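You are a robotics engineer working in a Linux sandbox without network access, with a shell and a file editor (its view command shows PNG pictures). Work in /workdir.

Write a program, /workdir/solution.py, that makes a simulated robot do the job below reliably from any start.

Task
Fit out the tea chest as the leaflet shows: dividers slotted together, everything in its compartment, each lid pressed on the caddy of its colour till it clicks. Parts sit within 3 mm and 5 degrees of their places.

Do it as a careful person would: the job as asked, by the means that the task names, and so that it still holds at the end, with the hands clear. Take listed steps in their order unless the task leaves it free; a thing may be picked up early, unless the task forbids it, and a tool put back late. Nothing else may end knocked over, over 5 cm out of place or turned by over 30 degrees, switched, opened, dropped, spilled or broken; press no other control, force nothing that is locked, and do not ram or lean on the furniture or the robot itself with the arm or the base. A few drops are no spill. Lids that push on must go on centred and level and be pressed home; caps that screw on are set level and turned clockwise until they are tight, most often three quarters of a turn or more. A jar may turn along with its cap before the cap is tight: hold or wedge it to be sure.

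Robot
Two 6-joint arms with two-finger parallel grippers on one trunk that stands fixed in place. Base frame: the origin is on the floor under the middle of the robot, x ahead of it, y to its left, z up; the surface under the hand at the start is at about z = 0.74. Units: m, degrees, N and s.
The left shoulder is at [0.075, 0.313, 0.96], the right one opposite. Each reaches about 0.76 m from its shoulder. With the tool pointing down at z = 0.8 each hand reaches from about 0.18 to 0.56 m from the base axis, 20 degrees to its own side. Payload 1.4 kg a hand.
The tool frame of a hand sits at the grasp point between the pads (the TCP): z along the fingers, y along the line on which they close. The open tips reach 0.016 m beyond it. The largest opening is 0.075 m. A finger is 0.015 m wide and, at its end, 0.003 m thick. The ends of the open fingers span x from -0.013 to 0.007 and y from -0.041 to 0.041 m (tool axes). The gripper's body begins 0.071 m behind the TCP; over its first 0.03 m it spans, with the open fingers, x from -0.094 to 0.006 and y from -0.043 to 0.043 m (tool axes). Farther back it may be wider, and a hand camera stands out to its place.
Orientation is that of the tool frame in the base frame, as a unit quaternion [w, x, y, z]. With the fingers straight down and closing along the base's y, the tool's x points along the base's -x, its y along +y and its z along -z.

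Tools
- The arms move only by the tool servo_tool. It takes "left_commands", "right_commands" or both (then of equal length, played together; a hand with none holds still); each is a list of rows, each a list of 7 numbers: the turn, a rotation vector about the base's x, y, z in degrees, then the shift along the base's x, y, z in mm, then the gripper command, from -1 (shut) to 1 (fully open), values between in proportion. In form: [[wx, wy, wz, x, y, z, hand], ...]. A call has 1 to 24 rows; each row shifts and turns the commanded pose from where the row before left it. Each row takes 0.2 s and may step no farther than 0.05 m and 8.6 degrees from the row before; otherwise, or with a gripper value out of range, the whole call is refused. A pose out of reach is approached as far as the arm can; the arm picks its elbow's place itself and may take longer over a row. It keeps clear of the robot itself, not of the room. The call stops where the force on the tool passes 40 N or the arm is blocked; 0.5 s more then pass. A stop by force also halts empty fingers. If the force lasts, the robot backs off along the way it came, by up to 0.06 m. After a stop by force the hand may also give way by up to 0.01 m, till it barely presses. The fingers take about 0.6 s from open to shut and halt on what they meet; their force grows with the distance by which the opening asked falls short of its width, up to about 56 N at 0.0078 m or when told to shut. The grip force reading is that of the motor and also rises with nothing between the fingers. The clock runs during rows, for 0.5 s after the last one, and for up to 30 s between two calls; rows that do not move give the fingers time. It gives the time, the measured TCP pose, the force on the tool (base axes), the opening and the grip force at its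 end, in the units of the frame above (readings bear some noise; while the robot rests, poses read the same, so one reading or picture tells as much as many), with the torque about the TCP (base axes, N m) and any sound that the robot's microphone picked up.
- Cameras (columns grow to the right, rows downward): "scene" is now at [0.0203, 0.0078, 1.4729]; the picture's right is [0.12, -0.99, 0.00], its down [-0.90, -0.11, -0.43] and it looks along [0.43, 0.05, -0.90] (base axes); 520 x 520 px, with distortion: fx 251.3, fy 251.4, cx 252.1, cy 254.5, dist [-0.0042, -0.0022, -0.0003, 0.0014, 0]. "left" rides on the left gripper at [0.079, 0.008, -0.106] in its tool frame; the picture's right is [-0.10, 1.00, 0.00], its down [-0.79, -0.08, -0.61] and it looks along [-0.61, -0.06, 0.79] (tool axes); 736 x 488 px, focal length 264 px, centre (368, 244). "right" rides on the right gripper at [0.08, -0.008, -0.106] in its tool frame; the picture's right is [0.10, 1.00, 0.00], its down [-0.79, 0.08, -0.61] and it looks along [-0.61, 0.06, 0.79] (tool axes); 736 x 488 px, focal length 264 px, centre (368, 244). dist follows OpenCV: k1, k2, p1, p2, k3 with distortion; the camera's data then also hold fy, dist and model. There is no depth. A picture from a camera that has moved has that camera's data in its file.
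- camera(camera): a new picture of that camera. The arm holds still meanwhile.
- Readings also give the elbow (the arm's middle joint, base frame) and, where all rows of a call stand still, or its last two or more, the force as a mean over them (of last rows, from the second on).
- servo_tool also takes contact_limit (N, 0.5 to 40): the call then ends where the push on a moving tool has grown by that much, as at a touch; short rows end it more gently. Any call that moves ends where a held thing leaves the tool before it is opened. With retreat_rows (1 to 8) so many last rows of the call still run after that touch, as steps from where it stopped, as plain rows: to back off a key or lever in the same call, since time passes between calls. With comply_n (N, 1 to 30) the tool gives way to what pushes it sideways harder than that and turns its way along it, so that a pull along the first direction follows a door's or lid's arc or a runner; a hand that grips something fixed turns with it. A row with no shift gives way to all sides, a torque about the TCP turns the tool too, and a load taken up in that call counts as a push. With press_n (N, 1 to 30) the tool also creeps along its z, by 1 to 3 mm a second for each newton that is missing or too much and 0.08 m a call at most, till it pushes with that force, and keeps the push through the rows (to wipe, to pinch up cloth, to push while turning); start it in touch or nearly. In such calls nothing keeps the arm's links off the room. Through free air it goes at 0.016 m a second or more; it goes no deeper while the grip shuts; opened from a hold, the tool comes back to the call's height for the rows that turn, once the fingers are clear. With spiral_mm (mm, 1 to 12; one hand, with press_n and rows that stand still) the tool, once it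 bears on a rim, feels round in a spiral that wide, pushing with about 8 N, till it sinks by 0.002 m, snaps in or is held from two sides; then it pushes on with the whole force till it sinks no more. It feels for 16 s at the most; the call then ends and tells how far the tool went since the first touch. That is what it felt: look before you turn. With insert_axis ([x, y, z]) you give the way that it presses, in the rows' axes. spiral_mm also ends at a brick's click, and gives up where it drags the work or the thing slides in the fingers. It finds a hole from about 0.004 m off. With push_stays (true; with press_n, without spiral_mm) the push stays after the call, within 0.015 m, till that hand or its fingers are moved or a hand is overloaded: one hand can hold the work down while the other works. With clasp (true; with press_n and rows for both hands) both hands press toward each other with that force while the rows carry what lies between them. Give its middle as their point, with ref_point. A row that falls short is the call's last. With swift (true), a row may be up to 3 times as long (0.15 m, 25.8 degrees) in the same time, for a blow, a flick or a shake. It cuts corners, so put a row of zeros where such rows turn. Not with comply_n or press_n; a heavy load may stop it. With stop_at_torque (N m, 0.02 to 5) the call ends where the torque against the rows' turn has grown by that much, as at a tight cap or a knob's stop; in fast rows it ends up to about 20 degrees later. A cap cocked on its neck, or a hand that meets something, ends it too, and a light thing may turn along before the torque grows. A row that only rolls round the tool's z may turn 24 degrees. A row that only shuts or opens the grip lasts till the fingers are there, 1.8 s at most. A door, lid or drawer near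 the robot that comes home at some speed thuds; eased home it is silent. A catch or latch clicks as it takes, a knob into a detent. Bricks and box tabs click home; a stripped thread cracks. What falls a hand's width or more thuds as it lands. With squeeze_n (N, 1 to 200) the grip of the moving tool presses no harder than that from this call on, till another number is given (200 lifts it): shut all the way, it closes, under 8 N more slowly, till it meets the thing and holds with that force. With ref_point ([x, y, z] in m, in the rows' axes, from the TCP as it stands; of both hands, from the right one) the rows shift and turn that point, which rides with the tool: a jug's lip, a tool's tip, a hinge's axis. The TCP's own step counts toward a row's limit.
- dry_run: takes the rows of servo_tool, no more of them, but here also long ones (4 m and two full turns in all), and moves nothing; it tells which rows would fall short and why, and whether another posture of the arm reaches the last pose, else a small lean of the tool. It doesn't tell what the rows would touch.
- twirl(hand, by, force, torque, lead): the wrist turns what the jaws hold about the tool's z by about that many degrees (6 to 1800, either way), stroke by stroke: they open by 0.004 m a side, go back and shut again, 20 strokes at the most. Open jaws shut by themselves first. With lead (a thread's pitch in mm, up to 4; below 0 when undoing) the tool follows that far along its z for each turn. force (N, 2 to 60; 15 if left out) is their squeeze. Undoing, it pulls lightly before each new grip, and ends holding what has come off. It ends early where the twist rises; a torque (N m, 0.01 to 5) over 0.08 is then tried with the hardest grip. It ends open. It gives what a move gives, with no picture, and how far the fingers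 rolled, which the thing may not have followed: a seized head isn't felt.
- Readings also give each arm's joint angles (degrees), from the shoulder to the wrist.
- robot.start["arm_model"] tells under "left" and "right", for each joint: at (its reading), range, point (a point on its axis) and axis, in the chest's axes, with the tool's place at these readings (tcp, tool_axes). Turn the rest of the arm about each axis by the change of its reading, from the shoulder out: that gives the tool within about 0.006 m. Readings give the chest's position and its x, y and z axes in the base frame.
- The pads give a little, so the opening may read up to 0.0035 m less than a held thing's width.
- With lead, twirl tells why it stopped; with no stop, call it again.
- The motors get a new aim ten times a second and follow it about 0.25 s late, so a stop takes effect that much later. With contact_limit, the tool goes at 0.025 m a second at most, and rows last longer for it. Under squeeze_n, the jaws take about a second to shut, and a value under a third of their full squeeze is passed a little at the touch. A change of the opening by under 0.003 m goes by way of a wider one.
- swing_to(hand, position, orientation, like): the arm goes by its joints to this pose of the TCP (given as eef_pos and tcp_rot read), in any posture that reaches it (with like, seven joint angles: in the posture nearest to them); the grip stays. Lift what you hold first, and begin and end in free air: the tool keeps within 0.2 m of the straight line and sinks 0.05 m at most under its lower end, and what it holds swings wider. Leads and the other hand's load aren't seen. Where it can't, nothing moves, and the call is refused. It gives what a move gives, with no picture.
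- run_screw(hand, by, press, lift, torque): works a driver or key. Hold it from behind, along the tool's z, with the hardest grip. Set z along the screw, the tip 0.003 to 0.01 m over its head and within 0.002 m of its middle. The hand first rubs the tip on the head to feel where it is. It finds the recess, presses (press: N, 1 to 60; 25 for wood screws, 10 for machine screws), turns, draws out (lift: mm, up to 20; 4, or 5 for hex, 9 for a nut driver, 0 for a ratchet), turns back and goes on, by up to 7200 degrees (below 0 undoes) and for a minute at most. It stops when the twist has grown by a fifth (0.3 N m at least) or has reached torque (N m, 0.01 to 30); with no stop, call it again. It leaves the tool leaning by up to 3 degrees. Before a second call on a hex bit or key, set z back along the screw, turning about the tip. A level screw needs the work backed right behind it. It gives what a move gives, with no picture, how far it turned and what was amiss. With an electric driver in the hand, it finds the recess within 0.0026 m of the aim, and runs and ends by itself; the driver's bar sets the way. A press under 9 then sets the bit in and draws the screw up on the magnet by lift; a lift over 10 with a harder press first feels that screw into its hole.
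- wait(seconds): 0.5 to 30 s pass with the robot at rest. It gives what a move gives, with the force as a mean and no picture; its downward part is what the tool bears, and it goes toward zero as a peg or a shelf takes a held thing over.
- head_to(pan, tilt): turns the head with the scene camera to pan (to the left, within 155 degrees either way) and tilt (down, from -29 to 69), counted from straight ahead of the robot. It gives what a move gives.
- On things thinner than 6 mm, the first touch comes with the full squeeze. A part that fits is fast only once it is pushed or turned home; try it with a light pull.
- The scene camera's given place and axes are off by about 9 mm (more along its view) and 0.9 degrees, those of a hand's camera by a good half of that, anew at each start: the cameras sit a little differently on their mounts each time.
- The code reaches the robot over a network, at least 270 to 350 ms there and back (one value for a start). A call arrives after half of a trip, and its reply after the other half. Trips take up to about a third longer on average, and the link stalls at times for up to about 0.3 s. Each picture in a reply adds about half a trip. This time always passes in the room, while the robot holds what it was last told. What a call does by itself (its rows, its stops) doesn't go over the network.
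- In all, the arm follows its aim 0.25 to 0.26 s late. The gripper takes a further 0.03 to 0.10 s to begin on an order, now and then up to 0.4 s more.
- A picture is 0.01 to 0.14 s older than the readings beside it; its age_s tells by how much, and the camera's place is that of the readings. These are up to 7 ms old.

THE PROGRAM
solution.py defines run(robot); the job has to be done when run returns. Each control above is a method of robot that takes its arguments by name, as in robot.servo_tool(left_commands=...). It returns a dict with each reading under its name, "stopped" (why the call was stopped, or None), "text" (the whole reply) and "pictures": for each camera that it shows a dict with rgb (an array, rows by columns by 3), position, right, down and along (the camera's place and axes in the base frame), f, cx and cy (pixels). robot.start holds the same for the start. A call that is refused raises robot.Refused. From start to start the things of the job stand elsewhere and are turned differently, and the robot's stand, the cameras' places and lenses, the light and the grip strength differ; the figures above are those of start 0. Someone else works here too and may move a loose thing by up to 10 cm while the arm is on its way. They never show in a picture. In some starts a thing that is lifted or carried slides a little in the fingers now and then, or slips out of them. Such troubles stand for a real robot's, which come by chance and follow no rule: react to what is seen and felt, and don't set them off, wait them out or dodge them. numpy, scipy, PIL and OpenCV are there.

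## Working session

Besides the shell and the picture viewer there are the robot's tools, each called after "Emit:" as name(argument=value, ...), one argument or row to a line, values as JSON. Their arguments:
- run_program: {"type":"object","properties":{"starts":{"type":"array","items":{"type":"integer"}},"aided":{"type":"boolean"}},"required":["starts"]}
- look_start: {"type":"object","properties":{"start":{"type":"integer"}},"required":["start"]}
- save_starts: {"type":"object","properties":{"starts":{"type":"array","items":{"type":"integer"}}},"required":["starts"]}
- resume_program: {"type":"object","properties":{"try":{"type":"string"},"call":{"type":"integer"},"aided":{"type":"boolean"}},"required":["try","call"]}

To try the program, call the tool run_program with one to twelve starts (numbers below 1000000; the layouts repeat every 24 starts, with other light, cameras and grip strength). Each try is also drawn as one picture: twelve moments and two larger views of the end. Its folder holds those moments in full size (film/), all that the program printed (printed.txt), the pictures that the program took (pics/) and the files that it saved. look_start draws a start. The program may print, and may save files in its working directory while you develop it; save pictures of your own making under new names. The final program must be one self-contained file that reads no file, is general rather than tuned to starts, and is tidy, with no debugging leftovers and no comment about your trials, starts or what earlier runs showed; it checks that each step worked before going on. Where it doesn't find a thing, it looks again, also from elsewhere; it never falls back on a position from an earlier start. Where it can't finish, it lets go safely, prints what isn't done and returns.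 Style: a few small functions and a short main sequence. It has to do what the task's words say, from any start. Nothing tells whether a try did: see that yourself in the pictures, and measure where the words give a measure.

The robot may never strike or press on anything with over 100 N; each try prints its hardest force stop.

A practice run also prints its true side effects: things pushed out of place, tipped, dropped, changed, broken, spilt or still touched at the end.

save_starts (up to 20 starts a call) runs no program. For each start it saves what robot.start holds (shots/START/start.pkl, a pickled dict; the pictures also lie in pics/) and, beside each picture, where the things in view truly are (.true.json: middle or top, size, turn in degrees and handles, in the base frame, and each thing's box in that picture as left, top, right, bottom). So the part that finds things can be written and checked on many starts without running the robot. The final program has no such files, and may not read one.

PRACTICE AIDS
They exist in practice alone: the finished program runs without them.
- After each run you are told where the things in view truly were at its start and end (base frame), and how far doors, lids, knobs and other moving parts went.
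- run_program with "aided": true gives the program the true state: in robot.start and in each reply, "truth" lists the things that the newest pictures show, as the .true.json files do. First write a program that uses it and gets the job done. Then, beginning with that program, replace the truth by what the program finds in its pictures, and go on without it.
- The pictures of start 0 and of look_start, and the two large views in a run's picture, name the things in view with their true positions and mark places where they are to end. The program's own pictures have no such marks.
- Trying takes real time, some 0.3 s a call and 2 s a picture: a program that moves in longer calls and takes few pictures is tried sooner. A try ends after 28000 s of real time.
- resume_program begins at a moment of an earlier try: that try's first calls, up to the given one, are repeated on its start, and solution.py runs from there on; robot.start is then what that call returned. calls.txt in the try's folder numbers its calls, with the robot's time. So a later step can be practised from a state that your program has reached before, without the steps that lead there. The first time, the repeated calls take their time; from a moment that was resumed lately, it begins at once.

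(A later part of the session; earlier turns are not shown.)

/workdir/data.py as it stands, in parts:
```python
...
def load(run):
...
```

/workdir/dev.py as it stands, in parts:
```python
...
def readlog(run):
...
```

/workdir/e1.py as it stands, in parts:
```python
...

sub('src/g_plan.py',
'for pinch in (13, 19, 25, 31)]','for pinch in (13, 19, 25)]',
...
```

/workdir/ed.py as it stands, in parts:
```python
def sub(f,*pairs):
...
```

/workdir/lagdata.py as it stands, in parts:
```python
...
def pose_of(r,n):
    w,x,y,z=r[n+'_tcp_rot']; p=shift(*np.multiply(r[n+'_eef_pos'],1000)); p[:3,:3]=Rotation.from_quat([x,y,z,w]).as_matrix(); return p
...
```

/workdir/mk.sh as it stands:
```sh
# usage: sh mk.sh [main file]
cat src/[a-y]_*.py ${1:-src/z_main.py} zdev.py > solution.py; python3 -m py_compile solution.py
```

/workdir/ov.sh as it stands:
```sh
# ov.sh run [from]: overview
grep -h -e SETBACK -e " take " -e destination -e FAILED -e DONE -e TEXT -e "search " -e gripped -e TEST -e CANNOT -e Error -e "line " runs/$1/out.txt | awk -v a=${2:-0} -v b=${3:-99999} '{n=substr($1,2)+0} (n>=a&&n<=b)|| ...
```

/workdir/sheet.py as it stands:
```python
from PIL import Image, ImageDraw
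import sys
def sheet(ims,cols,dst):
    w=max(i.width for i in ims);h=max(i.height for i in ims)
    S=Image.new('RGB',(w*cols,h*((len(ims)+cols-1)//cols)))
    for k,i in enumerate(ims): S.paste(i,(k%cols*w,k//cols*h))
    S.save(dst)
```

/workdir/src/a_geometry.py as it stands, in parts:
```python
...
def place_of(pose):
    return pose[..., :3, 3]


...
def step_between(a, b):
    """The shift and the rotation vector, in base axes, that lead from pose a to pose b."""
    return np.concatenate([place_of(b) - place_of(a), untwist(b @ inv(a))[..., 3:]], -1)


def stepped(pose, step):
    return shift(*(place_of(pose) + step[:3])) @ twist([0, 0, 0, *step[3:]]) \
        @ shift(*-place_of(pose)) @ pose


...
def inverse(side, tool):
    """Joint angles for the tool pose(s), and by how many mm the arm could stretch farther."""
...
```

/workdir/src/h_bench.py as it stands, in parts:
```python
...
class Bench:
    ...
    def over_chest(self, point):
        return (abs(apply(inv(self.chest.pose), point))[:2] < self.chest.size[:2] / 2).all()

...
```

```bash
cd /workdir && grep -n -A5 "def putting" old/src_021/g_plan.py; cat ed.py; grep -h FINAL runs/023_start115/out.txt | tail -15; python3 rel2.py 023 2>&1 | tail -40
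```

```text
119:    def putting(self, arm, k, ways):
120-        tools, costs = grip_costs(self.bench, arm, self.thing, self.poses[k], ways)
121-        if k == 0:
122-            costs = 2 * costs + np.interp(180 - lean_of(tools), (30, 45, 55), (0, 7.5, 40))
123-        return tools, costs
124-
def sub(f,*pairs):
    s=open(f).read()
    for a,b in zip(pairs[::2],pairs[1::2]):
        if isinstance(a,tuple):
            i=s.index(a[0]); j=s.index(a[1],i) if a[1] else len(s); s=s[:i]+b+s[j:]
        else:
            assert s.count(a)==1,(f,a,s.count(a)); s=s.replace(a,b)
    open(f,'w').write(s)
[707 p195 t1289] FINAL wood long divider at y = 0 mm [ 0. -0.  0.  0. -0.  0.]
[707 p195 t1289] FINAL wood short divider at y = -84 mm [-0.  0. -0.  0.  0.  0.]
[707 p195 t1289] FINAL wood short divider at y = -28 mm [ 0. -0.  0. -0.  0.  0.]
[707 p195 t1289] FINAL wood short divider at y = 28 mm [-0.  0.  0. -0.  0.  0.]
[707 p195 t1289] FINAL wood short divider at y = 84 mm [ 0.  0. -0. -0.  0.  0.]
[707 p195 t1289] FINAL green closed caddy at y = 112 mm [ 0.26  1.27  0.02 -0.03  0.02 30.43]
[707 p195 t1289] FINAL yellow closed caddy at y = 56 mm [ 2.27 -0.1   0.09 -0.02  0.02 46.4 ]
[707 p195 t1289] FINAL red closed caddy at y = 0 mm [-1.85 -0.56  0.01 -0.02  0.01 43.18]
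[707 p195 t1289] FINAL blue closed caddy at y = -56 mm [-0.08  0.9  -0.03 -0.01  0.   48.5 ]
[707 p195 t1289] FINAL purple closed caddy at y = -112 mm [ -0.67  -0.15  -0.05  -0.02   0.   -49.53]
[707 p195 t1289] FINAL pink carton at y = 0 mm [-1.45  0.96 -0.   -0.02 -0.    2.03]
[707 p195 t1289] FINAL amber jar at y = -112 mm [ 0.5   0.97 -0.06  0.    0.   10.83]
[707 p195 t1289] FINAL white jar at y = -56 mm [-1.01  1.14  0.01 -0.    0.   44.68]
[707 p195 t1289] FINAL white jar at y = 56 mm [ -0.39   0.43   0.08  -0.02  -0.02 -85.09]
[707 p195 t1289] FINAL amber jar at y = 112 mm [-1.12 -1.58 -0.01 -0.01  0.01 34.23]
('caddy', False) 12 22 17 rel [-1.1 -0.2  2.4] [0.5 0.4 1. ] got [ 0.  -0.4] [1.  0.7] rev-got [-0.2 -0.4] [0. 0.]
('caddy', False) 22 32 21 rel [-1. -0.  2.] [0.5 0.5 0.9] got [-0.1  0.1] [0.8 0.6] rev-got [0. 0.] [0. 0.]
('caddy', False) 32 70 12 rel [-0.9  0.   2.4] [1.  0.3 0.9] got [ 0.2 -0.1] [1.2 0.7] rev-got [ 0.2 -0.4] [0. 0.]
('carton', False) 0 12 2 rel [-0.3  0.   3.1] [0.2 0.3 0.8] got [-0.6 -0.2] [0.8 0.4] rev-got [-0.   0.3] [0. 0.]
('carton', False) 12 22 5 rel [0.  0.3 1.7] [0.4 0.4 1. ] got [-0.5  0.5] [0.3 0.3] rev-got [-0.1  0.1] [0.3 0.5]
('carton', False) 22 32 2 rel [-0.8  2.1  0.5] [0.2 0.1 0.6] got [-1.6  1.5] [0.4 0.3] rev-got [0.  0.1] [0. 0.]
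('carton', False) 32 70 1 rel [ 1.8 -1.7  6.5] [0. 0. 0.] got [ 1.2 -1.1] [0. 0.] rev-got [0.2 0.3] [0. 0.]
('carton', True) 12 22 1 rel [0.  0.3 2.8] [0. 0. 0.] got [0.3 0.3] [0. 0.] rev-got [-0.1  0. ] [0. 0.]
('closed caddy', True) 0 12 2 rel [ 1.3 -0.6  2.9] [0.3 0.  0.8] got [ 2.5 -0.9] [0.3 0.4] rev-got [0. 0.] [0. 0.]
('closed caddy', True) 12 22 10 rel [ 0.4 -0.2  2.9] [0.8 0.6 1.1] got [-0.1 -0.5] [1.3 1. ] rev-got [-0.  -0.2] [0.5 0.3]
('closed caddy', True) 22 32 13 rel [ 0.7 -0.2  2.7] [0.7 0.5 1. ] got [ 0.1 -0.1] [1.2 1.2] rev-got [-0.5  0.1] [0.5 0.4]
('jar', False) 0 12 7 rel [-0.1 -0.   1.9] [0.9 0.3 1.3] got [-0.2  0.1] [1.3 0.3] rev-got [0.1 0.2] [0.3 0.4]
('jar', False) 12 22 12 rel [-0.2 -0.2  1.8] [0.5 0.3 0.6] got [-0.1 -0. ] [0.7 0.9] rev-got [-0.3  0.3] [0.3 0.3]
('jar', False) 22 32 13 rel [-0.  -0.2  2. ] [0.7 0.7 1. ] got [ 0.4 -0.6] [1.5 0.8] rev-got [-0.7  0.4] [0.5 0.2]
('jar', False) 32 70 8 rel [0.1 0.1 2.3] [0.4 0.4 0.3] got [0.5 0.1] [1.4 1.1] rev-got [ 0.2 -0.2] [0.9 0.5]
('jar', True) 0 12 4 rel [0.  0.2 2. ] [0.2 0.4 0.4] got [-0.2  0.3] [0.9 0.7] rev-got [-0.1  0.1] [0.2 0.2]
('jar', True) 12 22 2 rel [-0.1  0.3  3.1] [0.4 0.2 0.9] got [-0.6 -0.2] [0.2 0. ] rev-got [-0.3 -0.2] [0.1 0. ]
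('jar', True) 22 32 3 rel [-0.4  0.1  3.6] [0.3 0.1 1.1] got [-0.1  0.9] [1.  0.3] rev-got [-0.3 -0.3] [0.1 0.1]
('lid', False) 0 12 5 rel [1.  0.  2.5] [0.6 0.3 0.9] got [-0.  -0.2] [0.3 0.2] rev-got [ 0.3 -0.4] [0.9 0.6]
('lid', False) 12 22 16 rel [ 1.2 -0.1  3. ] [0.8 0.4 1.4] got [0.3 0.4] [1.7 0.9] rev-got [-0.  -0.1] [0.3 0.3]
('lid', False) 22 32 20 rel [0.6 0.2 2.3] [0.7 0.5 1.6] got [-0.2  0.5] [1.4 1.1] rev-got [-0.2 -0. ] [0.4 0.9]
('lid', False) 32 70 7 rel [0.7 0.4 2.4] [0.6 0.2 0.5] got [0.6 0.5] [1.1 1.1] rev-got [-0.3 -0.3] [0.4 0.1]
```

```bash
cd /workdir && for s in 111 94 78 98 104 105 110 115; do echo "== $s"; grep -h -e SETBACK -e FAILED -e real runs/023_start$s/out.txt | cut -c1-120; echo snaps $(grep -c snap runs/023_start$s/out.txt) pops $(grep -c "pop" runs/023_start$s/out.txt) thuds $(grep -c thud runs/023_start$s/out.txt); done
```

```text
== 111
[920 p254 t1542] real 1459.84 cpu 53.88
snaps 5 pops 0 thuds 0
== 94
[623 p183 t1046] SETBACK the white jar has slipped out
[762 p220 t1277] real 1428.17 cpu 40.58
snaps 5 pops 0 thuds 0
== 78
[789 p222 t1314] real 1474.49 cpu 36.72
snaps 5 pops 0 thuds 0
== 98
[655 p194 t1133] real 1111.09 cpu 36.92
snaps 5 pops 0 thuds 0
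== 104
[359 p113 t600] SETBACK the green lid is not where it was
[618 p168 t1010] SETBACK the amber jar has slipped out
[756 p203 t1249] real 1218.78 cpu 35.80
snaps 5 pops 0 thuds 0
== 105
[760 p213 t1176] real 1182.52 cpu 43.71
snaps 5 pops 0 thuds 0
== 110
[704 p197 t1137] SETBACK something holds the left hand up
[904 p251 t1506] real 1604.75 cpu 54.43
snaps 5 pops 0 thuds 0
== 115
[629 p179 t1142] SETBACK something holds the right hand up
[707 p195 t1289] real 1261.80 cpu 41.82
snaps 5 pops 0 thuds 0
```

```bash
cd /workdir && python3 - <<'E'
from ed import sub
sub('src/g_plan.py',"""        if k == 0:
            costs = 2 * costs + np.interp""","""        if self.bench.over_chest(place_of(self.poses[k])):
            costs = 2 * costs + np.interp""")
E
sh mk.sh; (timeout 200 python3 mock2.py 4 23 19 | cut -c1-900); grep -h "  chest" runs/023_start115/out.txt | awk '{print}' | sed -E 's/  +/ /g' | awk -F'[][]' '{split($4,a," "); if (a[1]*a[1]+a[2]*a[2]>25 || a[6]*a[6]>4) print}' | cut -c1-120
```

```text
Setback: no yellow lid is within reach.
Setback: no red lid is within reach.
4 [514. -67.] wolo:l29(51@-60)>29(27) wosh:r39(13)>39(53) wosh:l34(23)>34(28) wosh:l24(35)>24(37) wosh:l14(47)>14(36) grca:r39(21)>39(52) yeca:r24(62)>24(26) reca:r24(29)>24(46) blca:r19(29)>19(41) puca:r19(28)>19(43) grcl:l4(36)>4(41),r69(32)>69(27),r53(9)>53(44),l24(57)>24(41) **yeli: **reli: blcl:r19(51)>19(41) pucl:r14(36)>14(34) pica:l29(67)>29(28) amja:l29(32)>29(49),r14(43)>14(48) whja:r29(48)>29(67) whja:l24(35)>24(51) amja:l49(28)>49(50),l14(40)>14(38) calls 266 pics 141 rows 1995 cpu 15
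Setback: no yellow lid is within reach.
23 [514. -67.] wolo:l29(51@-60)>29(27) wosh:r39(13)>39(53) wosh:l34(23)>34(28) wosh:l24(35)>24(37) wosh:l14(47)>14(36) grca:r29(50)>29(22) yeca:r24(62)>24(26) reca:r24(26)>24(46) blca:r14(46)>14(29) puca:r29(22)>29(63) grcl:r53(6)>53(43),l24(53)>24(41) **yeli: recl:r19(55)>19(29) blcl:r14(27)>14(29) pucl:r14(56)>14(32) pica:l29(18)>29(28) amja:l29(37)>29(58),r4(46)>4(30) whja:l34(61)>34(34) whja:l19(56)>19(40) amja:l49(20)>49(50),l14(40)>14(38) calls 255 pics 144 rows 1869 cpu 12
19 [ 564. -117.] wolo:r24(33@-115)>24(22) wosh:r34(24)>34(67) wosh:r44(4)>44(61) wosh:l39(30)>39(15) wosh:l29(42)>29(21) grca:r34(57)>34(28) yeca:r64(24)>64(27),r29(65)>29(28) reca:r69(13)>69(30),r29(72)>29(43) blca:r29(41)>29(49) puca:r24(42)>24(37) grcl:r34(70)>34(24) yecl:r29(41)>29(24) recl:r29(23)>29(41) blcl:r49(4)>49(49),r24(59)>24(34) pucl:r24(71)>24(41) pica:l14(29)>14(37),r14(50)>14(33) amja:l34(24)>34(62),r19(53)>19(51) whja:l9(31)>9(37),r9(33)>9(24) whja:l54(30)>54(41),r29(71)>29(56) amja:l49(20)>49(69),l29(38)>29(44) calls 315 pics 161 rows 2395 cpu 14
[623 p178 t1134] chest right [ 5.1 2.45 2.37 -0.04 0.22 -0.11] q 0.93 shown 0.35 [0.36 0.33 0.35 0.15 0.29 0.11]
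[634 p180 t1156] chest right [ 1.88 -8.61 0.74 0.18 0.03 1.05] q 0.13 shown 0.31 [0.75 0.54 1.21 0.56 0.57 0.34]
[634 p180 t1156] chest right [-30.69 -14.65 1.12 0.27 0.44 8.58] q 0.88 shown 0.39 [0.4 0.33 0.39 0.15 0.35 0.12]
```

```bash
cd /workdir && sh ov.sh 023_start115 560 710; ls runs/023_start115 | grep -v '^f' 
```

```text
[561] DONE amber jar at y = -112 mm 2 0
[564] take white jar left 12 tilt 12 10 at [539 399 735 1 -1 -44]
[570] gripped white jar 40 [0 -0 -2 0 0 0]
[570] destination False [426 12 740 0 0 -40 ] tilt 9 margin 31
[578] take white jar right 3 tilt 19 20 at [426 13 738 0 0 -39]
[582] gripped white jar 40 [-1 -0 -1 -0 0 0]
[582] destination True [534 -172 747 0 0 43] tilt 19 margin 52
[599] DONE white jar at y = -56 mm 2 1
[602] take white jar left 15 tilt 55 55 at [728 183 737 0 -0 -11]
[606] gripped white jar 39 [0 -0 0 -0 -0 0 ]
[606] destination False [427 -247 740 -0 -0 -50 ] tilt 55 margin 41
[616] take white jar right 3 tilt 5 5 at [432 -249 735 0 0 -48]
[620] gripped white jar 40 [-0 -0 -0 0 0 -0]
[620] destination True [533 -60 748 -0 -0 133] tilt 5 margin 14
[629] SETBACK something holds the right hand up
[631] destination True [541 -55 750 -0 0 -84] tilt 5 margin 9
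[650] DONE white jar at y = 56 mm 3 0
[653] take amber jar left 14 tilt 54 55 at [725 392 737 0 0 -19]
[657] gripped amber jar 40 [0 -0 -1 -0 -0 0]
[657] destination False [423 -275 740 -0 -0 -60 ] tilt 55 margin 21
[669] take amber jar right 2 tilt 14 15 at [429 -276 739 -0 0 -60]
[674] gripped amber jar 40 [-0 0 -1 -0 0 -0]
[674] destination True [492 -20 749 0 -0 42] tilt 15 margin 41
[696] DONE amber jar at y = 112 mm 2 1
calls.txt
log.pkl
out.txt
pics
printed.txt
solution.py
```

```bash
cd /workdir && awk '{n=substr($1,2)+0} n>=616&&n<=640' runs/023_start115/out.txt | sed -E "s/  +/ /g; s/\[ /[/g" | cut -c1-170; cat sh.py dy.py
```

```text
[616 p176 t1120] sight white jar [2.8 -0.28 -4.23 0.56 0.06 1.26] q 0.62 1.00 shown 1.00 [0.35 0.38 0.67 0.3 0.27 3.89]
[616 p176 t1120] take white jar right 3.46 tilt 5.03 5.00 at [432.34 -249.5 735.77 0.49 0.3 -48.74]
[617 p176 t1123] move right 3 miss [-1.58 -0.68 -0.33 -0.38 0.19 0.04] F [0.3, -0.5, 1.4]
[618 p177 t1123] sight white jar [0.12 0.4 0.96 0.93 -0.3 0.08] q 0.68 0.84 shown 1.00 [0.37 0.33 0.57 0.26 0.36 3.97]
[619 p177 t1125] move right 3 miss [-0.35 -0.17 -0.69 -0.09 0.13 -0.14] F [-0.2, -0.6, 1.0]
[620 p177 t1127] gripped white jar 40.70 [-0.75 -0.34 -0.66 0.14 0.27 -0.04]
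[620 p177 t1127] destination True [533.46 -60.9 748.9 -0.39 -0.41 133.54] tilt 5.42 margin 14.45
[622 p177 t1134] move right 26 miss [8.27 5.85 -5.6 1.15 -1.09 0.24] F [-15.0, -10.4, -5.0]
[623 p178 t1134] chest right [5.1 2.45 2.37 -0.04 0.22 -0.11] q 0.93 shown 0.35 [0.36 0.33 0.35 0.15 0.29 0.11]
[623 p178 t1134] load white jar [1.6 0.45 -2.19 1.43 0.6 0.13] q 0.65 0.96 shown 0.97 [0.37 0.33 0.45 0.21 0.21 0.61]
[623 p178 t1134] TRUTH held white jar [-22.12 59.89 88.36 -2.68 -4.07 133.49] []
[625 p178 t1138] move right 3 miss [22.62 16.92 11.65 4.81 -5.98 -0.2 ] F [-13.0, -9.3, -4.6]
[626 p179 t1138] chest right [2.86 2.85 1.7 0.15 0.58 -0.23] q 0.89 shown 0.30 [0.34 0.32 0.34 0.14 0.24 0.11]
[626 p179 t1138] load white jar [0.09 0.26 -0.29 1.29 -0.11 0.12] q 0.66 0.96 shown 0.86 [0.37 0.33 0.44 0.21 0.28 0.61]
[626 p179 t1138] TRUTH held white jar [-2.51 75.67 66.15 -4.57 -8.53 133.06] []
[627 p179 t1140] nudge [9.39 5.16 -5.89 1.73 -3. -0.31]
[629 p179 t1142] nudge [-17.8 -12.7 -23.83 -2.95 3.4 0.14]
[629 p179 t1142] SETBACK something holds the right hand up
[631 p179 t1146] move right 8 miss [-20.15 -12.04 -9.06 -3.39 4.7 -0.27] F [3.5, 1.8, -1.5]
[631 p179 t1146] destination True [541.85 -55.39 750.13 -0.3 0.58 -84.61] tilt 5.03 margin 9.94
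[633 p179 t1156] move right 36 miss [-5.75 -5.68 4.24 0.21 -1.7 -0.13] F [0.2, 0.3, 1.0]
[634 p180 t1156] chest right [1.88 -8.61 0.74 0.18 0.03 1.05] q 0.13 shown 0.31 [0.75 0.54 1.21 0.56 0.57 0.34]
[634 p180 t1156] chest right [-30.69 -14.65 1.12 0.27 0.44 8.58] q 0.88 shown 0.39 [0.4 0.33 0.39 0.15 0.35 0.12]
[634 p180 t1156] load white jar [-0.67 0.06 0.74 1.13 0.55 0.1 ] q 0.69 0.66 shown 0.97 [0.37 0.33 0.44 0.21 0.23 0.61]
[634 p180 t1156] TRUTH held white jar [3.91 63.82 94.55 1.62 -0.9 -93.39] []
[635 p180 t1159] move right 5 miss [-1.73 -1.85 -2.21 0.14 0.57 -0.22] F [4.5, 1.0, -1.1]
[636 p181 t1159] chest right [-1.09 -1.86 0.52 0.42 -0.08 -0.13] q 0.96 shown 0.36 [0.35 0.33 0.38 0.16 0.24 0.11]
[636 p181 t1159] load white jar [0.05 0.18 0.14 1.17 -0.04 0.1 ] q 0.73 0.57 shown 0.97 [0.36 0.33 0.42 0.2 0.21 0.61]
[636 p181 t1159] TRUTH held white jar [-28.9 56.28 50.95 -0.89 0.91 -84.9 ] []
[637 p181 t1161] nudge [1.12 0.47 1.68 0.01 0.26 0.12]
[638 p181 t1162] nudge [-0.17 -0.22 0.04 -0.08 0.33 0.15]
[639 p181 t1164] lean right miss [-0.41 0.23 0.01 -0.08 -0.41 0.18] F [1.5, 0.6, -0.7] [0.05, 0.01, 0.03]
[640 p181 t1166] move right 2 miss [-0.02 0.88 1.24 -0.07 -0.58 0.17] F [-0.4, -0.8, -0.4]
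import sys
from sheet import *
# sh.py run cols scale n n n  (f-pictures; n may be n:x0,y0,x1,y1)
run,cols,sc=sys.argv[1],int(sys.argv[2]),float(sys.argv[3]); ims=[]
import glob,os
for a in sys.argv[4:]:
    if '/' in a: run,a=a.split('/')
    n,_,box=a.partition(':'); f=f'runs/{run}/f{int(n):03d}.jpg'
    if not os.path.exists(f): f=[x for x in sorted(glob.glob(f'runs/{run}/pics/*.png'),key=lambda x:int(x.split('/')[-1].split('_')[0])) if '/000_' not in x][int(n)-1]
    im=Image.open(f).convert('RGB')
    if box: im=im.crop(tuple(map(int,box.split(','))))
    ims.append(im.resize((int(im.width*sc),int(im.height*sc)),Image.BICUBIC))
sheet(ims,cols,'v/a.png')
import pickle,sys,numpy as np
np.set_printoptions(precision=1,suppress=True,linewidth=170)
f=open(f'runs/{sys.argv[1]}/log.pkl','rb'); h=sys.argv[2]; a,b=map(int,sys.argv[3:5])
for k in range(b+1):
    n,kw,r=pickle.load(f)
    if k<a: continue
    if n=='camera': print(k,n,np.array(r['pictures'][kw['camera']]['position'])*1000, r.get(h+'_eef_pos')); continue
    c=kw.get(h+'_commands')
    print(k,'t',r['clock'],len(c) if c else None,np.sum(c,0)[:6] if c else '',np.array(r[h+'_eef_pos'])*1000,np.array(r[h+'_joint angles']),r[h+'_force'])
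```

```bash
cd /workdir && python3 dy.py 023_start115 right 619 635;python3 dy.py 023_start115 left 621 623; python3 sh.py 023_start115 2 0.8 178 179 180 181
```

```text
619 t 1125.6 4 [  1.3  -0.5   0.5   1.3  -0.3 -22.9] [ 436.7 -247.6  794. ] [ 6.9 43.4  0.  88.1 48.6 87.5 -1. ] [-0.2, -0.6, 1.0]
620 t 1127.6 2 [ 0. -0. -0.  0.  0.  0.] [ 436.3 -247.8  794. ] [ 6.8 43.5  0.  88.1 48.7 87.2 -1.2] [-1.8, -0.5, 1.1]
621 t 1133.4 24 [ -8.9  -8.5 119.7  88.7 181.2 116.5] [528.9 -62.  907.7] [ 32.7  57.6   0.   36.7  79.   93.4 -95. ] [-7.4, -4.4, -3.4]
622 t 1134.8 3 [ -0.6  -0.6   6.1  10.4  15.4 -12.5] [540.6 -42.7 891.4] [  33.9   61.8    0.    32.7   77.6   93.7 -100.8] [-15.0, -10.4, -5.0]
623 camera [ 587.2  -97.4 1005.6] None
624 t 1137.4 4 [ -1.6   3.6  -0.6  -2.6  -0.3 -35.5] [562.3 -29.6 870.1] [  33.5   67.3    0.    27.5   73.7   93.1 -100.4] [-16.6, -11.0, -5.9]
625 t 1138.7 2 [-0.  0. -0.  0.  0.  0.] [563.2 -27.7 871.1] [  33.5   67.5    0.    26.9   73.7   92.8 -100.4] [-13.0, -9.3, -4.6]
626 camera [602.4 -87.6 983. ] None
627 t 1140.5 1 [ -3.8   4.9   0.  -19.7 -12.2 -14.7] [552.8 -35.6 848.3] [  33.7   69.2    0.    27.9   75.3   93.6 -100.1] [-13.5, -9.5, -5.2]
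628 t 1141.6 1 [ -1.4   2.4   0.3 -10.5  -5.6   3. ] [533.4 -47.7 837.2] [  33.8   68.1    0.    32.2   77.5   93.6 -100.2] [9.6, 6.9, -3.7]
629 t 1142.8 1 [ -0.9   0.1  -0.4  -1.4  -3.4 -23.3] [525.5 -54.2 827.3] [  33.8   68.1    0.    34.2   78.    93.9 -100.3] [11.3, 8.6, -1.7]
630 t 1145.5 9 [ -0.1   0.7   0.3 -36.5 -15.   64.5] [471.9 -82.  881.1] [ 34.6  52.7   0.   51.6  82.1  93.8 -99.5] [3.5, 2.1, -1.4]
631 t 1146.8 2 [0. 0. 0. 0. 0. 0.] [471.9 -82.  881.1] [ 34.6  52.7   0.   51.6  82.1  93.8 -99.5] [3.5, 1.8, -1.5]
632 t 1152.9 24 [   7.1   -7.7 -143.3   -7.4   11.6    7.4] [457.4 -75.2 895.5] [24.9 51.1  0.  50.5 75.  86.  34. ] [11.9, 5.4, 0.8]
633 t 1156.4 13 [  8.    5.  -73.9  78.9  19.5   4.6] [535.7 -56.8 901. ] [ 20.8  53.7   0.   46.4  71.3  84.5 104.9] [0.2, 0.3, 1.0]
634 camera [ 508.2    5.7 1014.7] None
635 t 1159.2 6 [ -1.2   0.4   8.8 -27.7 -12.7 -39.2] [505.  -70.3 855.5] [20.3 49.5  0.  64.  60.8 84.  95.9] [4.5, 1.0, -1.1]
621 t 1133.4 None  [ 209.1  390.7 1022. ] [-25.5 -22.7   0.  112.3  78.5  89.7 -25.3] [-0.1, -0.3, 0.3]
622 t 1134.8 None  [ 209.2  390.6 1022. ] [-25.4 -22.7   0.  112.3  78.5  89.7 -25.3] [1.1, -0.3, -1.1]
623 camera [ 587.2  -97.4 1005.6] None
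```

View /workdir/v/a.png

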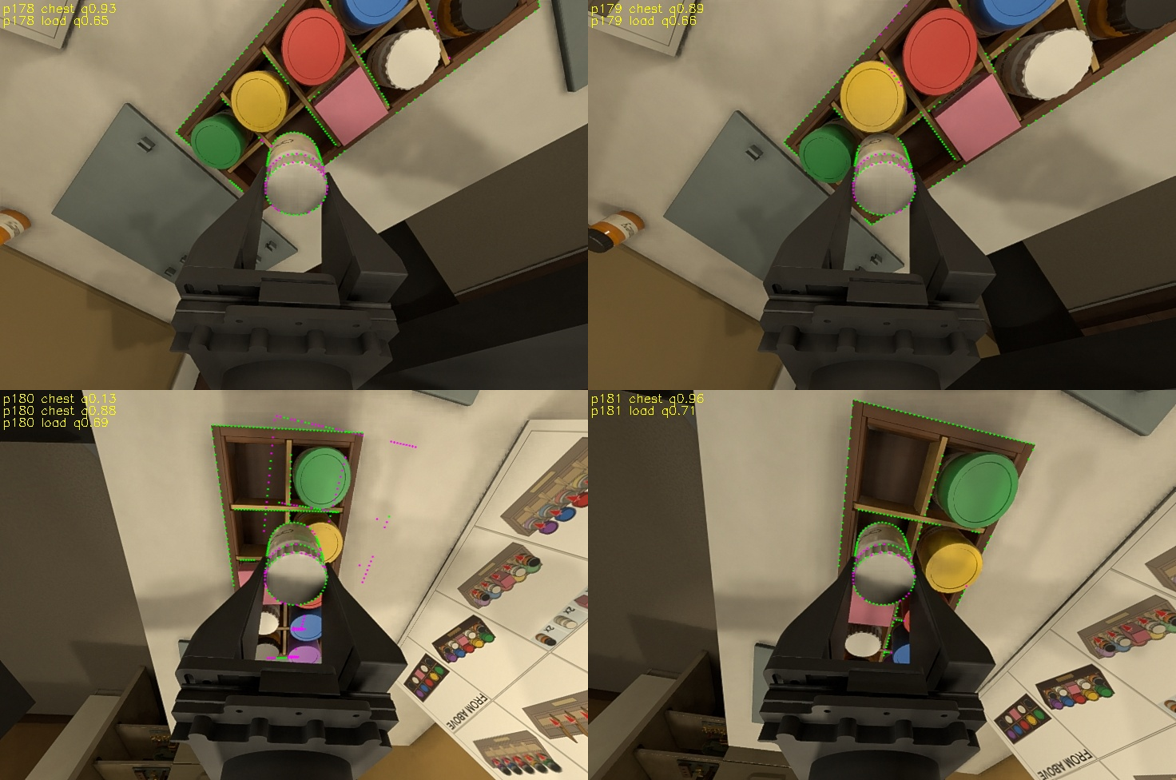

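```bash
cd /workdir && cat src/a_geometry.py | sed -n 75,170p; cat lagdata.py; cat dev.py
```

```text
def apply(pose, points):
    """Points in the frame of one pose, or of each of many, as seen from outside."""
    return rotate(pose, points) + (pose[..., None, :3, 3] if pose.ndim > 2 else pose[:3, 3])


def step_between(a, b):
    """The shift and the rotation vector, in base axes, that lead from pose a to pose b."""
    return np.concatenate([place_of(b) - place_of(a), untwist(b @ inv(a))[..., 3:]], -1)


def stepped(pose, step):
    return shift(*(place_of(pose) + step[:3])) @ twist([0, 0, 0, *step[3:]]) \
        @ shift(*-place_of(pose)) @ pose


def heading_of(pose):
    return np.degrees(np.arctan2(pose[..., Y, X], pose[..., X, X]))


def lean_of(pose):
    return np.degrees(np.arccos(np.clip(pose[..., Z, Z], -1, 1)))


def grid(*axes):
    """All combinations of the values, as one flat array for each axis."""
    return [values.ravel() for values in np.meshgrid(*axes, indexing="ij")]


def pointing(heading, tilt):
    """The tool's attitude with the fingers tilted from straight down toward a heading."""
    return turn(Z, heading) @ turn(Y, 180. - np.asarray(tilt))


# ---------------------------------------------------------------- kinematics

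LOWEST = np.array([-148., -88, 2, -88, 2, -118])
HIGHEST = np.array([173., 118, 175, 88, 178, 118])
UPPER_ARM, FOREARM, WRIST = 264., np.hypot(60, 245), 74.
ELBOW_BEND = np.degrees(np.arctan2(60, 245))
HAND = (44., 0., 166.3)


def shoulder(side):
    return np.array([60., 300. * side, 960.])


def elbow(side, joints):
    q = np.moveaxis(joints, -1, 0)
    return (shift(*shoulder(side)) @ turn(Z, -side * q[0]) @ shift(x=20)
            @ turn(Y, q[1]) @ shift(z=UPPER_ARM) @ turn(Y, q[2]))


def forward(side, joints):
    q = np.moveaxis(joints, -1, 0)
    return (elbow(side, joints) @ shift(-60, 0, 245) @ turn(Y, q[3]) @ shift(z=WRIST)
            @ turn(X, -side * q[4]) @ turn(Y, q[5]) @ turn(X, 90. * side) @ shift(*HAND))


def skeleton(side, joints):
    """Points inside the forearm and the hand."""
    forearm = np.array([(0., 0, 0)] + [(-60, 0, z) for z in (60, 120, 180, 245)])
    hand = np.array([(-44., 0, -210), (-44, 0, -166), (-44, 0, -125), (60, 0, -112),
                     (-60, 0, -80), (-20, 0, -70), (-5, 0, -15)])
    return np.concatenate([apply(elbow(side, joints), forearm), apply(forward(side, joints), hand)], -2)


def arm_gap(side, joints, other_joints):
    """How near an arm comes to the other one, in each of its postures."""
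    return norm(skeleton(side, joints)[..., None, :] - skeleton(-side, other_joints)).min((-1, -2))


def inverse(side, tool):
    """Joint angles for the tool pose(s), and by how many mm the arm could stretch farther."""
    wrist = place_of(tool @ inv(shift(*HAND))) - shoulder(side)
    bearing = np.degrees(np.arctan2(wrist[..., Y], wrist[..., X]))
    m = turn(Z, -bearing) @ tool @ turn(X, -90. * side)
    pitch = np.arctan2(-side * m[..., 0, 1], -side * m[..., 2, 1]) % (2 * np.pi)
    swing = np.arccos(np.clip(m[..., 1, 1], -1, 1))
    roll = np.arctan2(-side * m[..., 1, 0], side * m[..., 1, 2])
    out = norm(wrist[..., :2]) - 20 - WRIST * np.sin(pitch)
    up = wrist[..., Z] - WRIST * np.cos(pitch)
    span = np.hypot(out, up)
    cosine = (span ** 2 - UPPER_ARM ** 2 - FOREARM ** 2) / (2 * UPPER_ARM * FOREARM)
    bend = np.arccos(np.clip(cosine, -1, 1))
    lift = np.arctan2(out, up) - np.arctan2(FOREARM * np.sin(bend),
                                            UPPER_ARM + FOREARM * np.cos(bend))
    bend += np.radians(ELBOW_BEND)
    rest = np.degrees([lift, bend, pitch - lift - bend, swing, roll])
    return np.stack([-side * bearing, *rest], -1), UPPER_ARM + FOREARM - span


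def jacobian(side, joints):
    """The tool's shift and turn for one degree of each joint, as columns."""
    return step_between(forward(side, joints), forward(side, joints + .01 * np.eye(6))).T / .01
from dev import *
def pose_of(r,n):
    w,x,y,z=r[n+'_tcp_rot']; p=shift(*np.multiply(r[n+'_eef_pos'],1000)); p[:3,:3]=Rotation.from_quat([x,y,z,w]).as_matrix(); return p
def lagdata(run):
    log=readlog(run); out={}
    for n,side in(('left',1),('right',-1)):
        cmd=pose_of(log[0][2],n); D=[]
        for i,(name,kw,r) in enumerate(log):
            rows=kw.get(n+'_commands')
            if rows is None: continue
            path=[]
            for row in rows: cmd=stepped(cmd,np.r_[row[3:6],row[:3]]); path.append(cmd)
            q=inverse(side,pose_of(r,n))[0]; C=inverse(side,np.array(path))[0]
            D.append(dict(i=i,c=C[-1],C=C,q=q,F=np.r_[r[n+'_force'],r[n+'_wrist_torque']],n=len(rows),t=r['clock'],side=side))
        out[n]=D
    return out
if __name__=='__main__':
    D=lagdata(sys.argv[1])['left']
    for a,b in list(zip(D,D[1:]))[int(sys.argv[2]):int(sys.argv[3])]:
        J=jacobian(1,b['q']); tau=(J[:3].T@b['F'][:3])*57.3/1000+J[3:].T@b['F'][3:]
        print(b['i'],b['n'],'dc',b['c']-a['c'],'dq',b['q']-a['q'],'lag',b['c']-b['q'],'tau',tau)
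import re,glob,pickle,sys,time,json,os
def LOG(*a): print(*["%.2f"%x if isinstance(x,float) else x for x in a]) if VERB[0] else 0
VERB=[1]
def SHOW(*a): pass
def TRUTH(*a): pass
def MODE(s): return s
exec(''.join(open(f).read() for f in sorted(glob.glob('/workdir/src/[a-y]_*.py'))))
from data import load
from sheet import sheet, Image
np.set_printoptions(precision=2,suppress=True,linewidth=170)
NOM={'left':twist([79,8,-106,-28.46,-31.35,91.75]),'right':twist([80,-8,-106,-30.63,-27.68,81.06])}
def campose(p):
    T=shift(*np.array(p['position'])*1000); T[:3,:3]=Rotation.from_matrix(np.c_[p['right'],p['down'],p['along']]).as_matrix(); return T
def whiteof(rgb):
    a=rgb[::4,::4].reshape(-1,3).astype(float); l=a.sum(1); return np.median(a[l>np.percentile(l,80)],0)
def draw(view,fits,box=None,sc=1,text=''):
    im=np.clip(255*np.clip(view.rgb/view.white*.8,0,1)**.75,0,255).astype('u1'); im[view.covered>0]=im[view.covered>0]*.8+[0,0,50]
    if box is None: box=(0,0,im.shape[1],im.shape[0])
    if isinstance(box,int):
        c=np.median(fits[0].debug[0]+view.centre,0).astype(int); c=np.clip(c,box,[im.shape[1]-box,im.shape[0]-box]); box=(c[0]-box,c[1]-box,c[0]+box,c[1]+box)
    im=cv2.resize(im[box[1]:box[3],box[0]:box[2]],None,fx=sc,fy=sc,interpolation=cv2.INTER_CUBIC)
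    for f in fits:
        if not hasattr(f,'debug'): continue
        px,n,fo,w,sh,miss=f.debug; px=px+view.centre
        for u,ww,s,m in zip(px,w,sh,miss):
            if s: cv2.circle(im,tuple(np.round(((u+.5-box[:2])*sc-.5)*8).astype(int).tolist()),8 if sc>1 else 5,(0,255,0) if ww>0 and abs(m)<.8 else (255,0,255),-1,cv2.LINE_AA,3)
    cv2.putText(im,text,(3,12),0,.4,(0,255,255))
    return Image.fromarray(im)
def readlog(run):
    out=[]; f=open(f'/workdir/runs/{run}/log.pkl','rb')
    try:
        while True: out.append(pickle.load(f))
    except Exception: pass
    files=[x for x in sorted(glob.glob(f'/workdir/runs/{run}/pics/*.png'),key=lambda x:int(x.split('/')[-1].split('_')[0])) if not x.split('/')[-1].startswith('000_')]
    k=0
    for e in out:
        if e[0]=='camera' and k<len(files): e[2]['file']=files[k]; k+=1
    return out
class End(BaseException): pass
class Replay:
    """gives the recorded replies in order"""
    class Refused(Exception): pass
    def __init__(s,run,stop=None): s.log=readlog(run); s.start=s.log[0][2]; s.i=0; s.stop=stop or len(s.log)-1; s.truth={}
    def __getattr__(s,name):
        def call(**kw):
            if s.i>=s.stop: raise End()
            if name!=s.log[s.i+1][0]:
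                if name=='camera':
                    while s.log[s.i+1][0]!='camera': s.i+=1
                else: return s.last
            s.i+=1; n,k,r=s.log[s.i]
            if n=='camera':
                c=k['camera']; r=dict(r); r['pictures']={c:dict(r['pictures'][c],rgb=cv2.imread(r['file'])[:,:,::-1].copy())}
            else: s.last=r
            return r
        return call
def truths(run):
    T={}
    for n,k,r in readlog(run):
        for t in r.get('truth') or []: T[t['name'],tuple(np.round(t['centre'],2))]=t
    return list(T.values())
def thing_of(t):
    n=t['name']; w=n.split()
    th=Thing('lid',w[0]) if 'lid' in n else Thing('caddy',w[0]) if 'caddy' in n else Thing('jar','amber' if 'honey' in n else 'white') if 'jar' in n else Thing('carton','pink') if 'carton' in n else Thing(n,'wood') if 'divider' in n else None
    if th: th.pose=shift(*np.multiply(t['centre'],1000))@turn(Z,t['yaw'])@shift(z=-th.size[2]/2); th.tilt=t['tilt']
    return th
def surveyed(run):
    Arm.move=lambda s,p:s.rebase()
    r=Replay(run); arms=[Arm(r,'left',1),Arm(r,'right',-1)]
    for a in arms: a.park()
    chest=find_chest(r); views=calibrate(arms,chest)
    m=re.search(r'p(\d+) t\d+\] bounds',open(f'/workdir/runs/{run}/out.txt').read()) if os.path.exists(f'/workdir/runs/{run}/out.txt') else None
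    while len(views)<(int(m[1])-1 if m else 24):
        try: 
            nxt=[e for e in r.log[r.i+1:] if e[0]=='camera' and e[1]['camera']!='scene'][0]
        except IndexError: break
        a=arms[nxt[1]['camera']=='right']; views.append(a.look())
    return r,arms,chest,views
```

```bash
cd /workdir && cat > ty.py <<'E'
from lagdata import *
def hand(run,n):
    log=readlog(run); side=1 if n=='left' else -1
    cmd=pose_of(log[0][2],n)
    for i,(name,kw,r) in enumerate(log):
        rows=kw.get(n+'_commands')
        if rows is None: continue
        S=[]
        for row in rows:
            cmd=stepped(cmd,np.r_[row[3:6],row[:3]]); S.append(inverse(side,cmd)[1])
        c,s=inverse(side,cmd); q,s2=inverse(side,pose_of(r,n))
        yield i,c,s,min(S),q,s2,step_between(cmd,pose_of(r,n)),r
if __name__=='__main__':
  for i,c,s,ms,q,s2,d,r in hand(sys.argv[1],sys.argv[2]):
    if int(sys.argv[3])<=i<=int(sys.argv[4]): print(i,'cmd',c.round(1),'slack %.1f min %.1f'%(s,ms),'q',q.round(1),'%.1f'%s2,d.round(1))
E
python3 ty.py 023_start115 right 612 640
```

```text
615 cmd [ 8.6 39.5 82.8 58.4 88.9 -1.6] slack 90.8 min 84.0 q [ 8.3 38.6 83.3 57.9 89.  -2.2] 92.1 [ 1.3 -2.9  3.3  0.1 -0.8  0.2]
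617 cmd [ 7.4 42.3 85.1 53.8 88.2 -0. ] slack 96.8 min 93.0 q [ 7.4 41.4 85.9 53.3 88.6 -0.5] 98.9 [-0.3 -1.6  2.8 -0.3 -0.7  0.5]
619 cmd [ 6.9 44.2 87.3 49.  87.  -1. ] slack 102.8 min 98.9 q [ 6.9 43.4 88.1 48.5 87.5 -1. ] 104.8 [-0.5 -1.4  2.  -0.4 -0.5 -0. ]
620 cmd [ 6.9 44.2 87.3 49.  87.  -1. ] slack 102.8 min 102.8 q [ 6.8 43.5 88.1 48.6 87.2 -1.2] 104.8 [-0.9 -1.6  2.  -0.2 -0.4  0.1]
621 cmd [ 32.9  58.2  35.3  81.1  94.  -95.3] slack 9.1 min 9.1 q [ 32.8  57.4  37.   78.8  93.4 -95. ] 10.6 [ 3.   3.  -0.8  1.3 -0.8 -0.3]
622 cmd [  33.7   63.3   28.6   82.1   94.4 -100.6] slack 4.3 min 4.3 q [  33.8   61.7   33.    77.4   93.7 -100.9] 7.2 [ 4.2  6.9 -4.6  1.7 -1.3  0.5]
624 cmd [  33.6   71.8   19.4   86.8   93.7 -100. ] slack 0.6 min 0.6 q [  33.6   67.3   27.5   73.7   93.1 -100.4] 3.7 [28.6 20.3  9.5  5.7 -7.6  0.4]
625 cmd [  33.6   71.8   19.4   86.8   93.7 -100. ] slack 0.6 min 0.6 q [  33.6   67.6   26.6   73.8   92.9 -100.4] 3.3 [29.5 22.2 10.5  6.1 -7.8  0.4]
627 cmd [ 33.9  71.1  24.2  88.9  94.2 -99.8] slack 2.1 min 2.1 q [  33.7   69.3   27.9   75.2   93.5 -100.1] 3.9 [38.8 26.5  2.5  7.1 -9.4  0.2]
628 cmd [  33.9   70.9   24.1   92.    94.  -100. ] slack 2.1 min 2.1 q [  33.8   67.9   32.5   77.3   93.7 -100.2] 6.9 [ 29.9  20.  -11.7   5.4  -7.5   0.1]
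629 cmd [ 33.9  69.   33.4  85.2  94.7 -99.5] slack 7.6 min 7.6 q [  33.7   68.1   34.2   78.    93.8 -100.4] 8.2 [23.4 16.9  1.7  4.8 -5.4  0.7]
630 cmd [ 34.8  52.8  49.6  85.9  94.3 -99. ] slack 25.1 min 10.3 q [ 34.6  52.7  51.7  82.1  93.8 -99.4] 28.0 [ 6.4  4.2 -9.   1.5 -1.3  0.2]
631 cmd [ 34.8  52.8  49.6  85.9  94.3 -99. ] slack 25.1 min 25.1 q [ 34.6  52.7  51.7  82.1  93.8 -99.4] 28.0 [ 6.4  4.2 -9.   1.5 -1.3  0.2]
632 cmd [24.7 51.7 49.1 76.  85.4 34.3] slack 24.4 min 24.4 q [25.  51.  50.6 74.9 86.  34. ] 26.5 [-0.7 -0.6 -1.9 -0.5 -0.5  0.5]
633 cmd [ 20.8  54.7  44.5  72.3  83.9 105.2] slack 18.5 min 18.5 q [ 20.8  53.6  46.6  71.1  84.5 104.9] 21.0 [-1.3 -1.8 -1.  -0.6 -0.5  0.2]
635 cmd [20.3 49.6 62.5 61.3 83.6 95.7] slack 45.9 min 24.8 q [20.3 49.5 64.  60.8 83.9 95.8] 48.8 [-4.4 -2.6 -7.3 -0.7  0.8 -0.1]
637 cmd [20.3 48.5 64.5 59.5 83.7 95.6] slack 49.7 min 49.7 q [20.4 49.  64.9 59.6 84.1 95.6] 50.6 [-3.3 -1.9 -6.6 -0.7  0.9 -0. ]
638 cmd [20.4 48.  65.5 58.7 83.8 95.7] slack 51.7 min 51.7 q [20.4 48.8 65.7 59.2 84.1 95.6] 52.0 [-3.6 -2.3 -7.5 -0.8  1.2  0.1]
639 cmd [20.8 49.8 69.2 53.6 84.2 96.1] slack 59.3 min 52.9 q [20.6 49.5 69.9 53.5 84.4 95.7] 60.8 [-1.8 -2.8 -0.8 -0.3  0.1  0.1]
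640 cmd [20.8 50.7 70.8 51.1 84.2 96.1] slack 62.5 min 60.9 q [20.7 50.3 71.3 51.1 84.4 95.8] 63.7 [-1.2 -2.1  0.5 -0.3 -0.   0.1]
```

```bash
cd /workdir && cat > tz.py <<'E'
from ty import *
R=[]
for run in sorted(os.listdir('runs')):
    if run[:3] not in ('019','020','021','023'): continue
    for n in('left','right'):
        try:
          for i,c,s,ms,q,s2,d,r in hand(run,n):
            if r['stopped'] or 'out of reach' in r['text']: break
            R.append((run,n,i,c,s,q,d))
        except Exception as e: print(run,e)
pickle.dump(R,open('/tmp/R.pkl','wb'))
print(len(R))
E
timeout 560 python3 tz.py; python3 - <<'E'
import pickle,numpy as np
np.set_printoptions(precision=1,suppress=True,linewidth=170)
R=pickle.load(open('/tmp/R.pkl','rb'))
C=np.array([r[3] for r in R]);S=np.array([r[4] for r in R]);Q=np.array([r[5] for r in R]);D=np.array([r[6] for r in R])
for r in R:
    if abs(r[3][3]-r[5][3])>4.5: print(r[0],r[1],r[2],r[3],'%.1f'%r[4],r[5]-r[3],r[6][:3])
E
```

```text
15993
019_start48 right 486 [ 34.6  66.5  57.9  38.9  79.6 -22.7] 37.8 [-0.1 -6.8 -3.1 -5.9 -1.6 -0. ] [49.3 38.2 87.5]
019_start51 right 478 [ 32.5  68.8  55.4  41.4  81.8 -14.2] 33.8 [-0.1 -7.6 -3.4 -4.8 -1.2  0.3] [51.5 36.4 92.8]
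019_start51 right 479 [ 32.5  71.5  57.2  43.2  82.2 -14.3] 36.6 [ 0.  -9.7 -4.9 -6.6 -1.3  0.1] [ 74.  52. 116.]
019_start53 left 688 [ 34.6  63.8  25.1  84.2 102.8  67.1] 2.5 [-0.1 -3.9  8.4 -4.5 -0.2 -0.5] [-3.5  2.7 -3.1]
019_start53 right 636 [33.9 62.8 66.1 33.6 88.6 -3.7] 52.9 [-0.  -6.3 -4.1 -4.8 -0.2  0.1] [52.7 35.8 85. ]
021_start54 right 428 [29.4 72.2 50.1 39.6 86.9 -8.1] 25.7 [ 0.1 -6.8 -4.2 -5.3 -0.2 -0.2] [56.7 33.9 95.4]
021_start54 right 478 [ 24.4  65.7  59.   39.1  84.9 -14.5] 39.7 [ 0.1 -6.4 -2.8 -5.3 -0.3 -0.3] [52.1 25.1 79.1]
021_start54 right 552 [ 17.7  65.6  58.1  44.9  75.6 -34. ] 38.1 [ 0.  -6.5 -1.9 -5.3 -1.2  0. ] [49.5 19.9 71.9]
021_start60 right 375 [34.5 71.5 49.9 44.6 85.9 -2.8] 25.4 [-0.1 -7.1 -3.  -4.7 -0.5 -0.3] [48.7 33.7 86.3]
021_start70 right 527 [ 37.2  70.8  52.9  36.6  79.8 -15.3] 29.8 [-0.1 -7.2 -3.7 -6.4 -1.5 -0.1] [52.3 43.6 99.7]
021_start73 left 259 [ 14.5  46.8 113.1  23.7  48.2  69.7] 182.0 [-0.3 -3.2 -1.1  5.1 -0.3  0.9] [ 4.3 -0.2 23.1]
021_start73 left 260 [ 14.4  48.2 113.   22.5  48.5  69.1] 181.6 [-0.3 -3.8 -2.   7.3 -0.9  1.6] [ 6.  -1.8 30.8]
021_start73 left 261 [ 14.5  46.3 112.2  26.   47.6  70.4] 178.9 [-0.5 -1.9 -1.6  4.7 -0.2  0.4] [ 4.6  1.5 16.6]
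021_start83 right 491 [34.5 66.3 59.4 38.8 85.7 -9.2] 40.4 [-0.2 -6.9 -3.7 -4.9 -0.9 -0.2] [51.6 36.5 87.9]
021_start91 right 427 [ 23.   63.7  63.8  34.6  78.5 -18.3] 48.4 [ 0.  -6.6 -5.  -5.3 -1.  -0. ] [62.1 29.8 94.9]
021_start91 right 428 [ 23.   66.5  65.6  36.7  78.9 -18.3] 51.8 [-0.  -9.1 -6.  -7.7 -2.1  0.4] [ 87.   43.4 120.3]
023_start105 left 508 [ 28.3  59.6  69.7  37.5  83.  -11.2] 60.2 [-0.1 -6.6 -2.9 -4.5 -0.3 -0.1] [ 50.1 -26.5  74.8]
023_start105 right 474 [38.2 67.6 58.8 31.8 85.5  2.6] 39.4 [ 0.  -6.7 -3.3 -6.9 -0.2  0.1] [51.9 42.5 93.7]
023_start105 right 536 [ 27.7  62.1  63.6  42.8  74.4 -27.7] 48.1 [-0.1 -6.5 -2.  -4.7 -1.2  0.3] [43.7 25.6 70.6]
023_start110 right 582 [ 22.8  45.8 100.7   9.4  78.8 -15.4] 141.4 [-0.  -5.9 -3.3 -7.4 -1.  -0. ] [63.1 29.1 77.2]
023_start115 right 381 [ 22.9  65.8  59.5  38.7  77.1 -23.6] 40.6 [-0.2 -7.4 -2.1 -6.5 -1.4 -0.1] [55.7 26.  87.3]
023_start115 right 622 [  33.7   63.3   28.6   82.1   94.4 -100.6] 4.3 [ 0.1 -1.6  4.3 -4.7 -0.7 -0.2] [ 4.2  6.9 -4.6]
023_start115 right 624 [  33.6   71.8   19.4   86.8   93.7 -100. ] 0.6 [ -0.1  -4.5   8.1 -13.1  -0.6  -0.4] [28.6 20.3  9.5]
023_start115 right 625 [  33.6   71.8   19.4   86.8   93.7 -100. ] 0.6 [ -0.   -4.2   7.2 -13.   -0.8  -0.4] [29.5 22.2 10.5]
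023_start115 right 627 [ 33.9  71.1  24.2  88.9  94.2 -99.8] 2.1 [ -0.2  -1.9   3.7 -13.7  -0.7  -0.3] [38.8 26.5  2.5]
023_start115 right 628 [  33.9   70.9   24.1   92.    94.  -100. ] 2.1 [ -0.1  -3.    8.4 -14.7  -0.3  -0.2] [ 29.9  20.  -11.7]
023_start115 right 629 [ 33.9  69.   33.4  85.2  94.7 -99.5] 7.6 [-0.2 -0.9  0.8 -7.2 -0.9 -0.9] [23.4 16.9  1.7]
```

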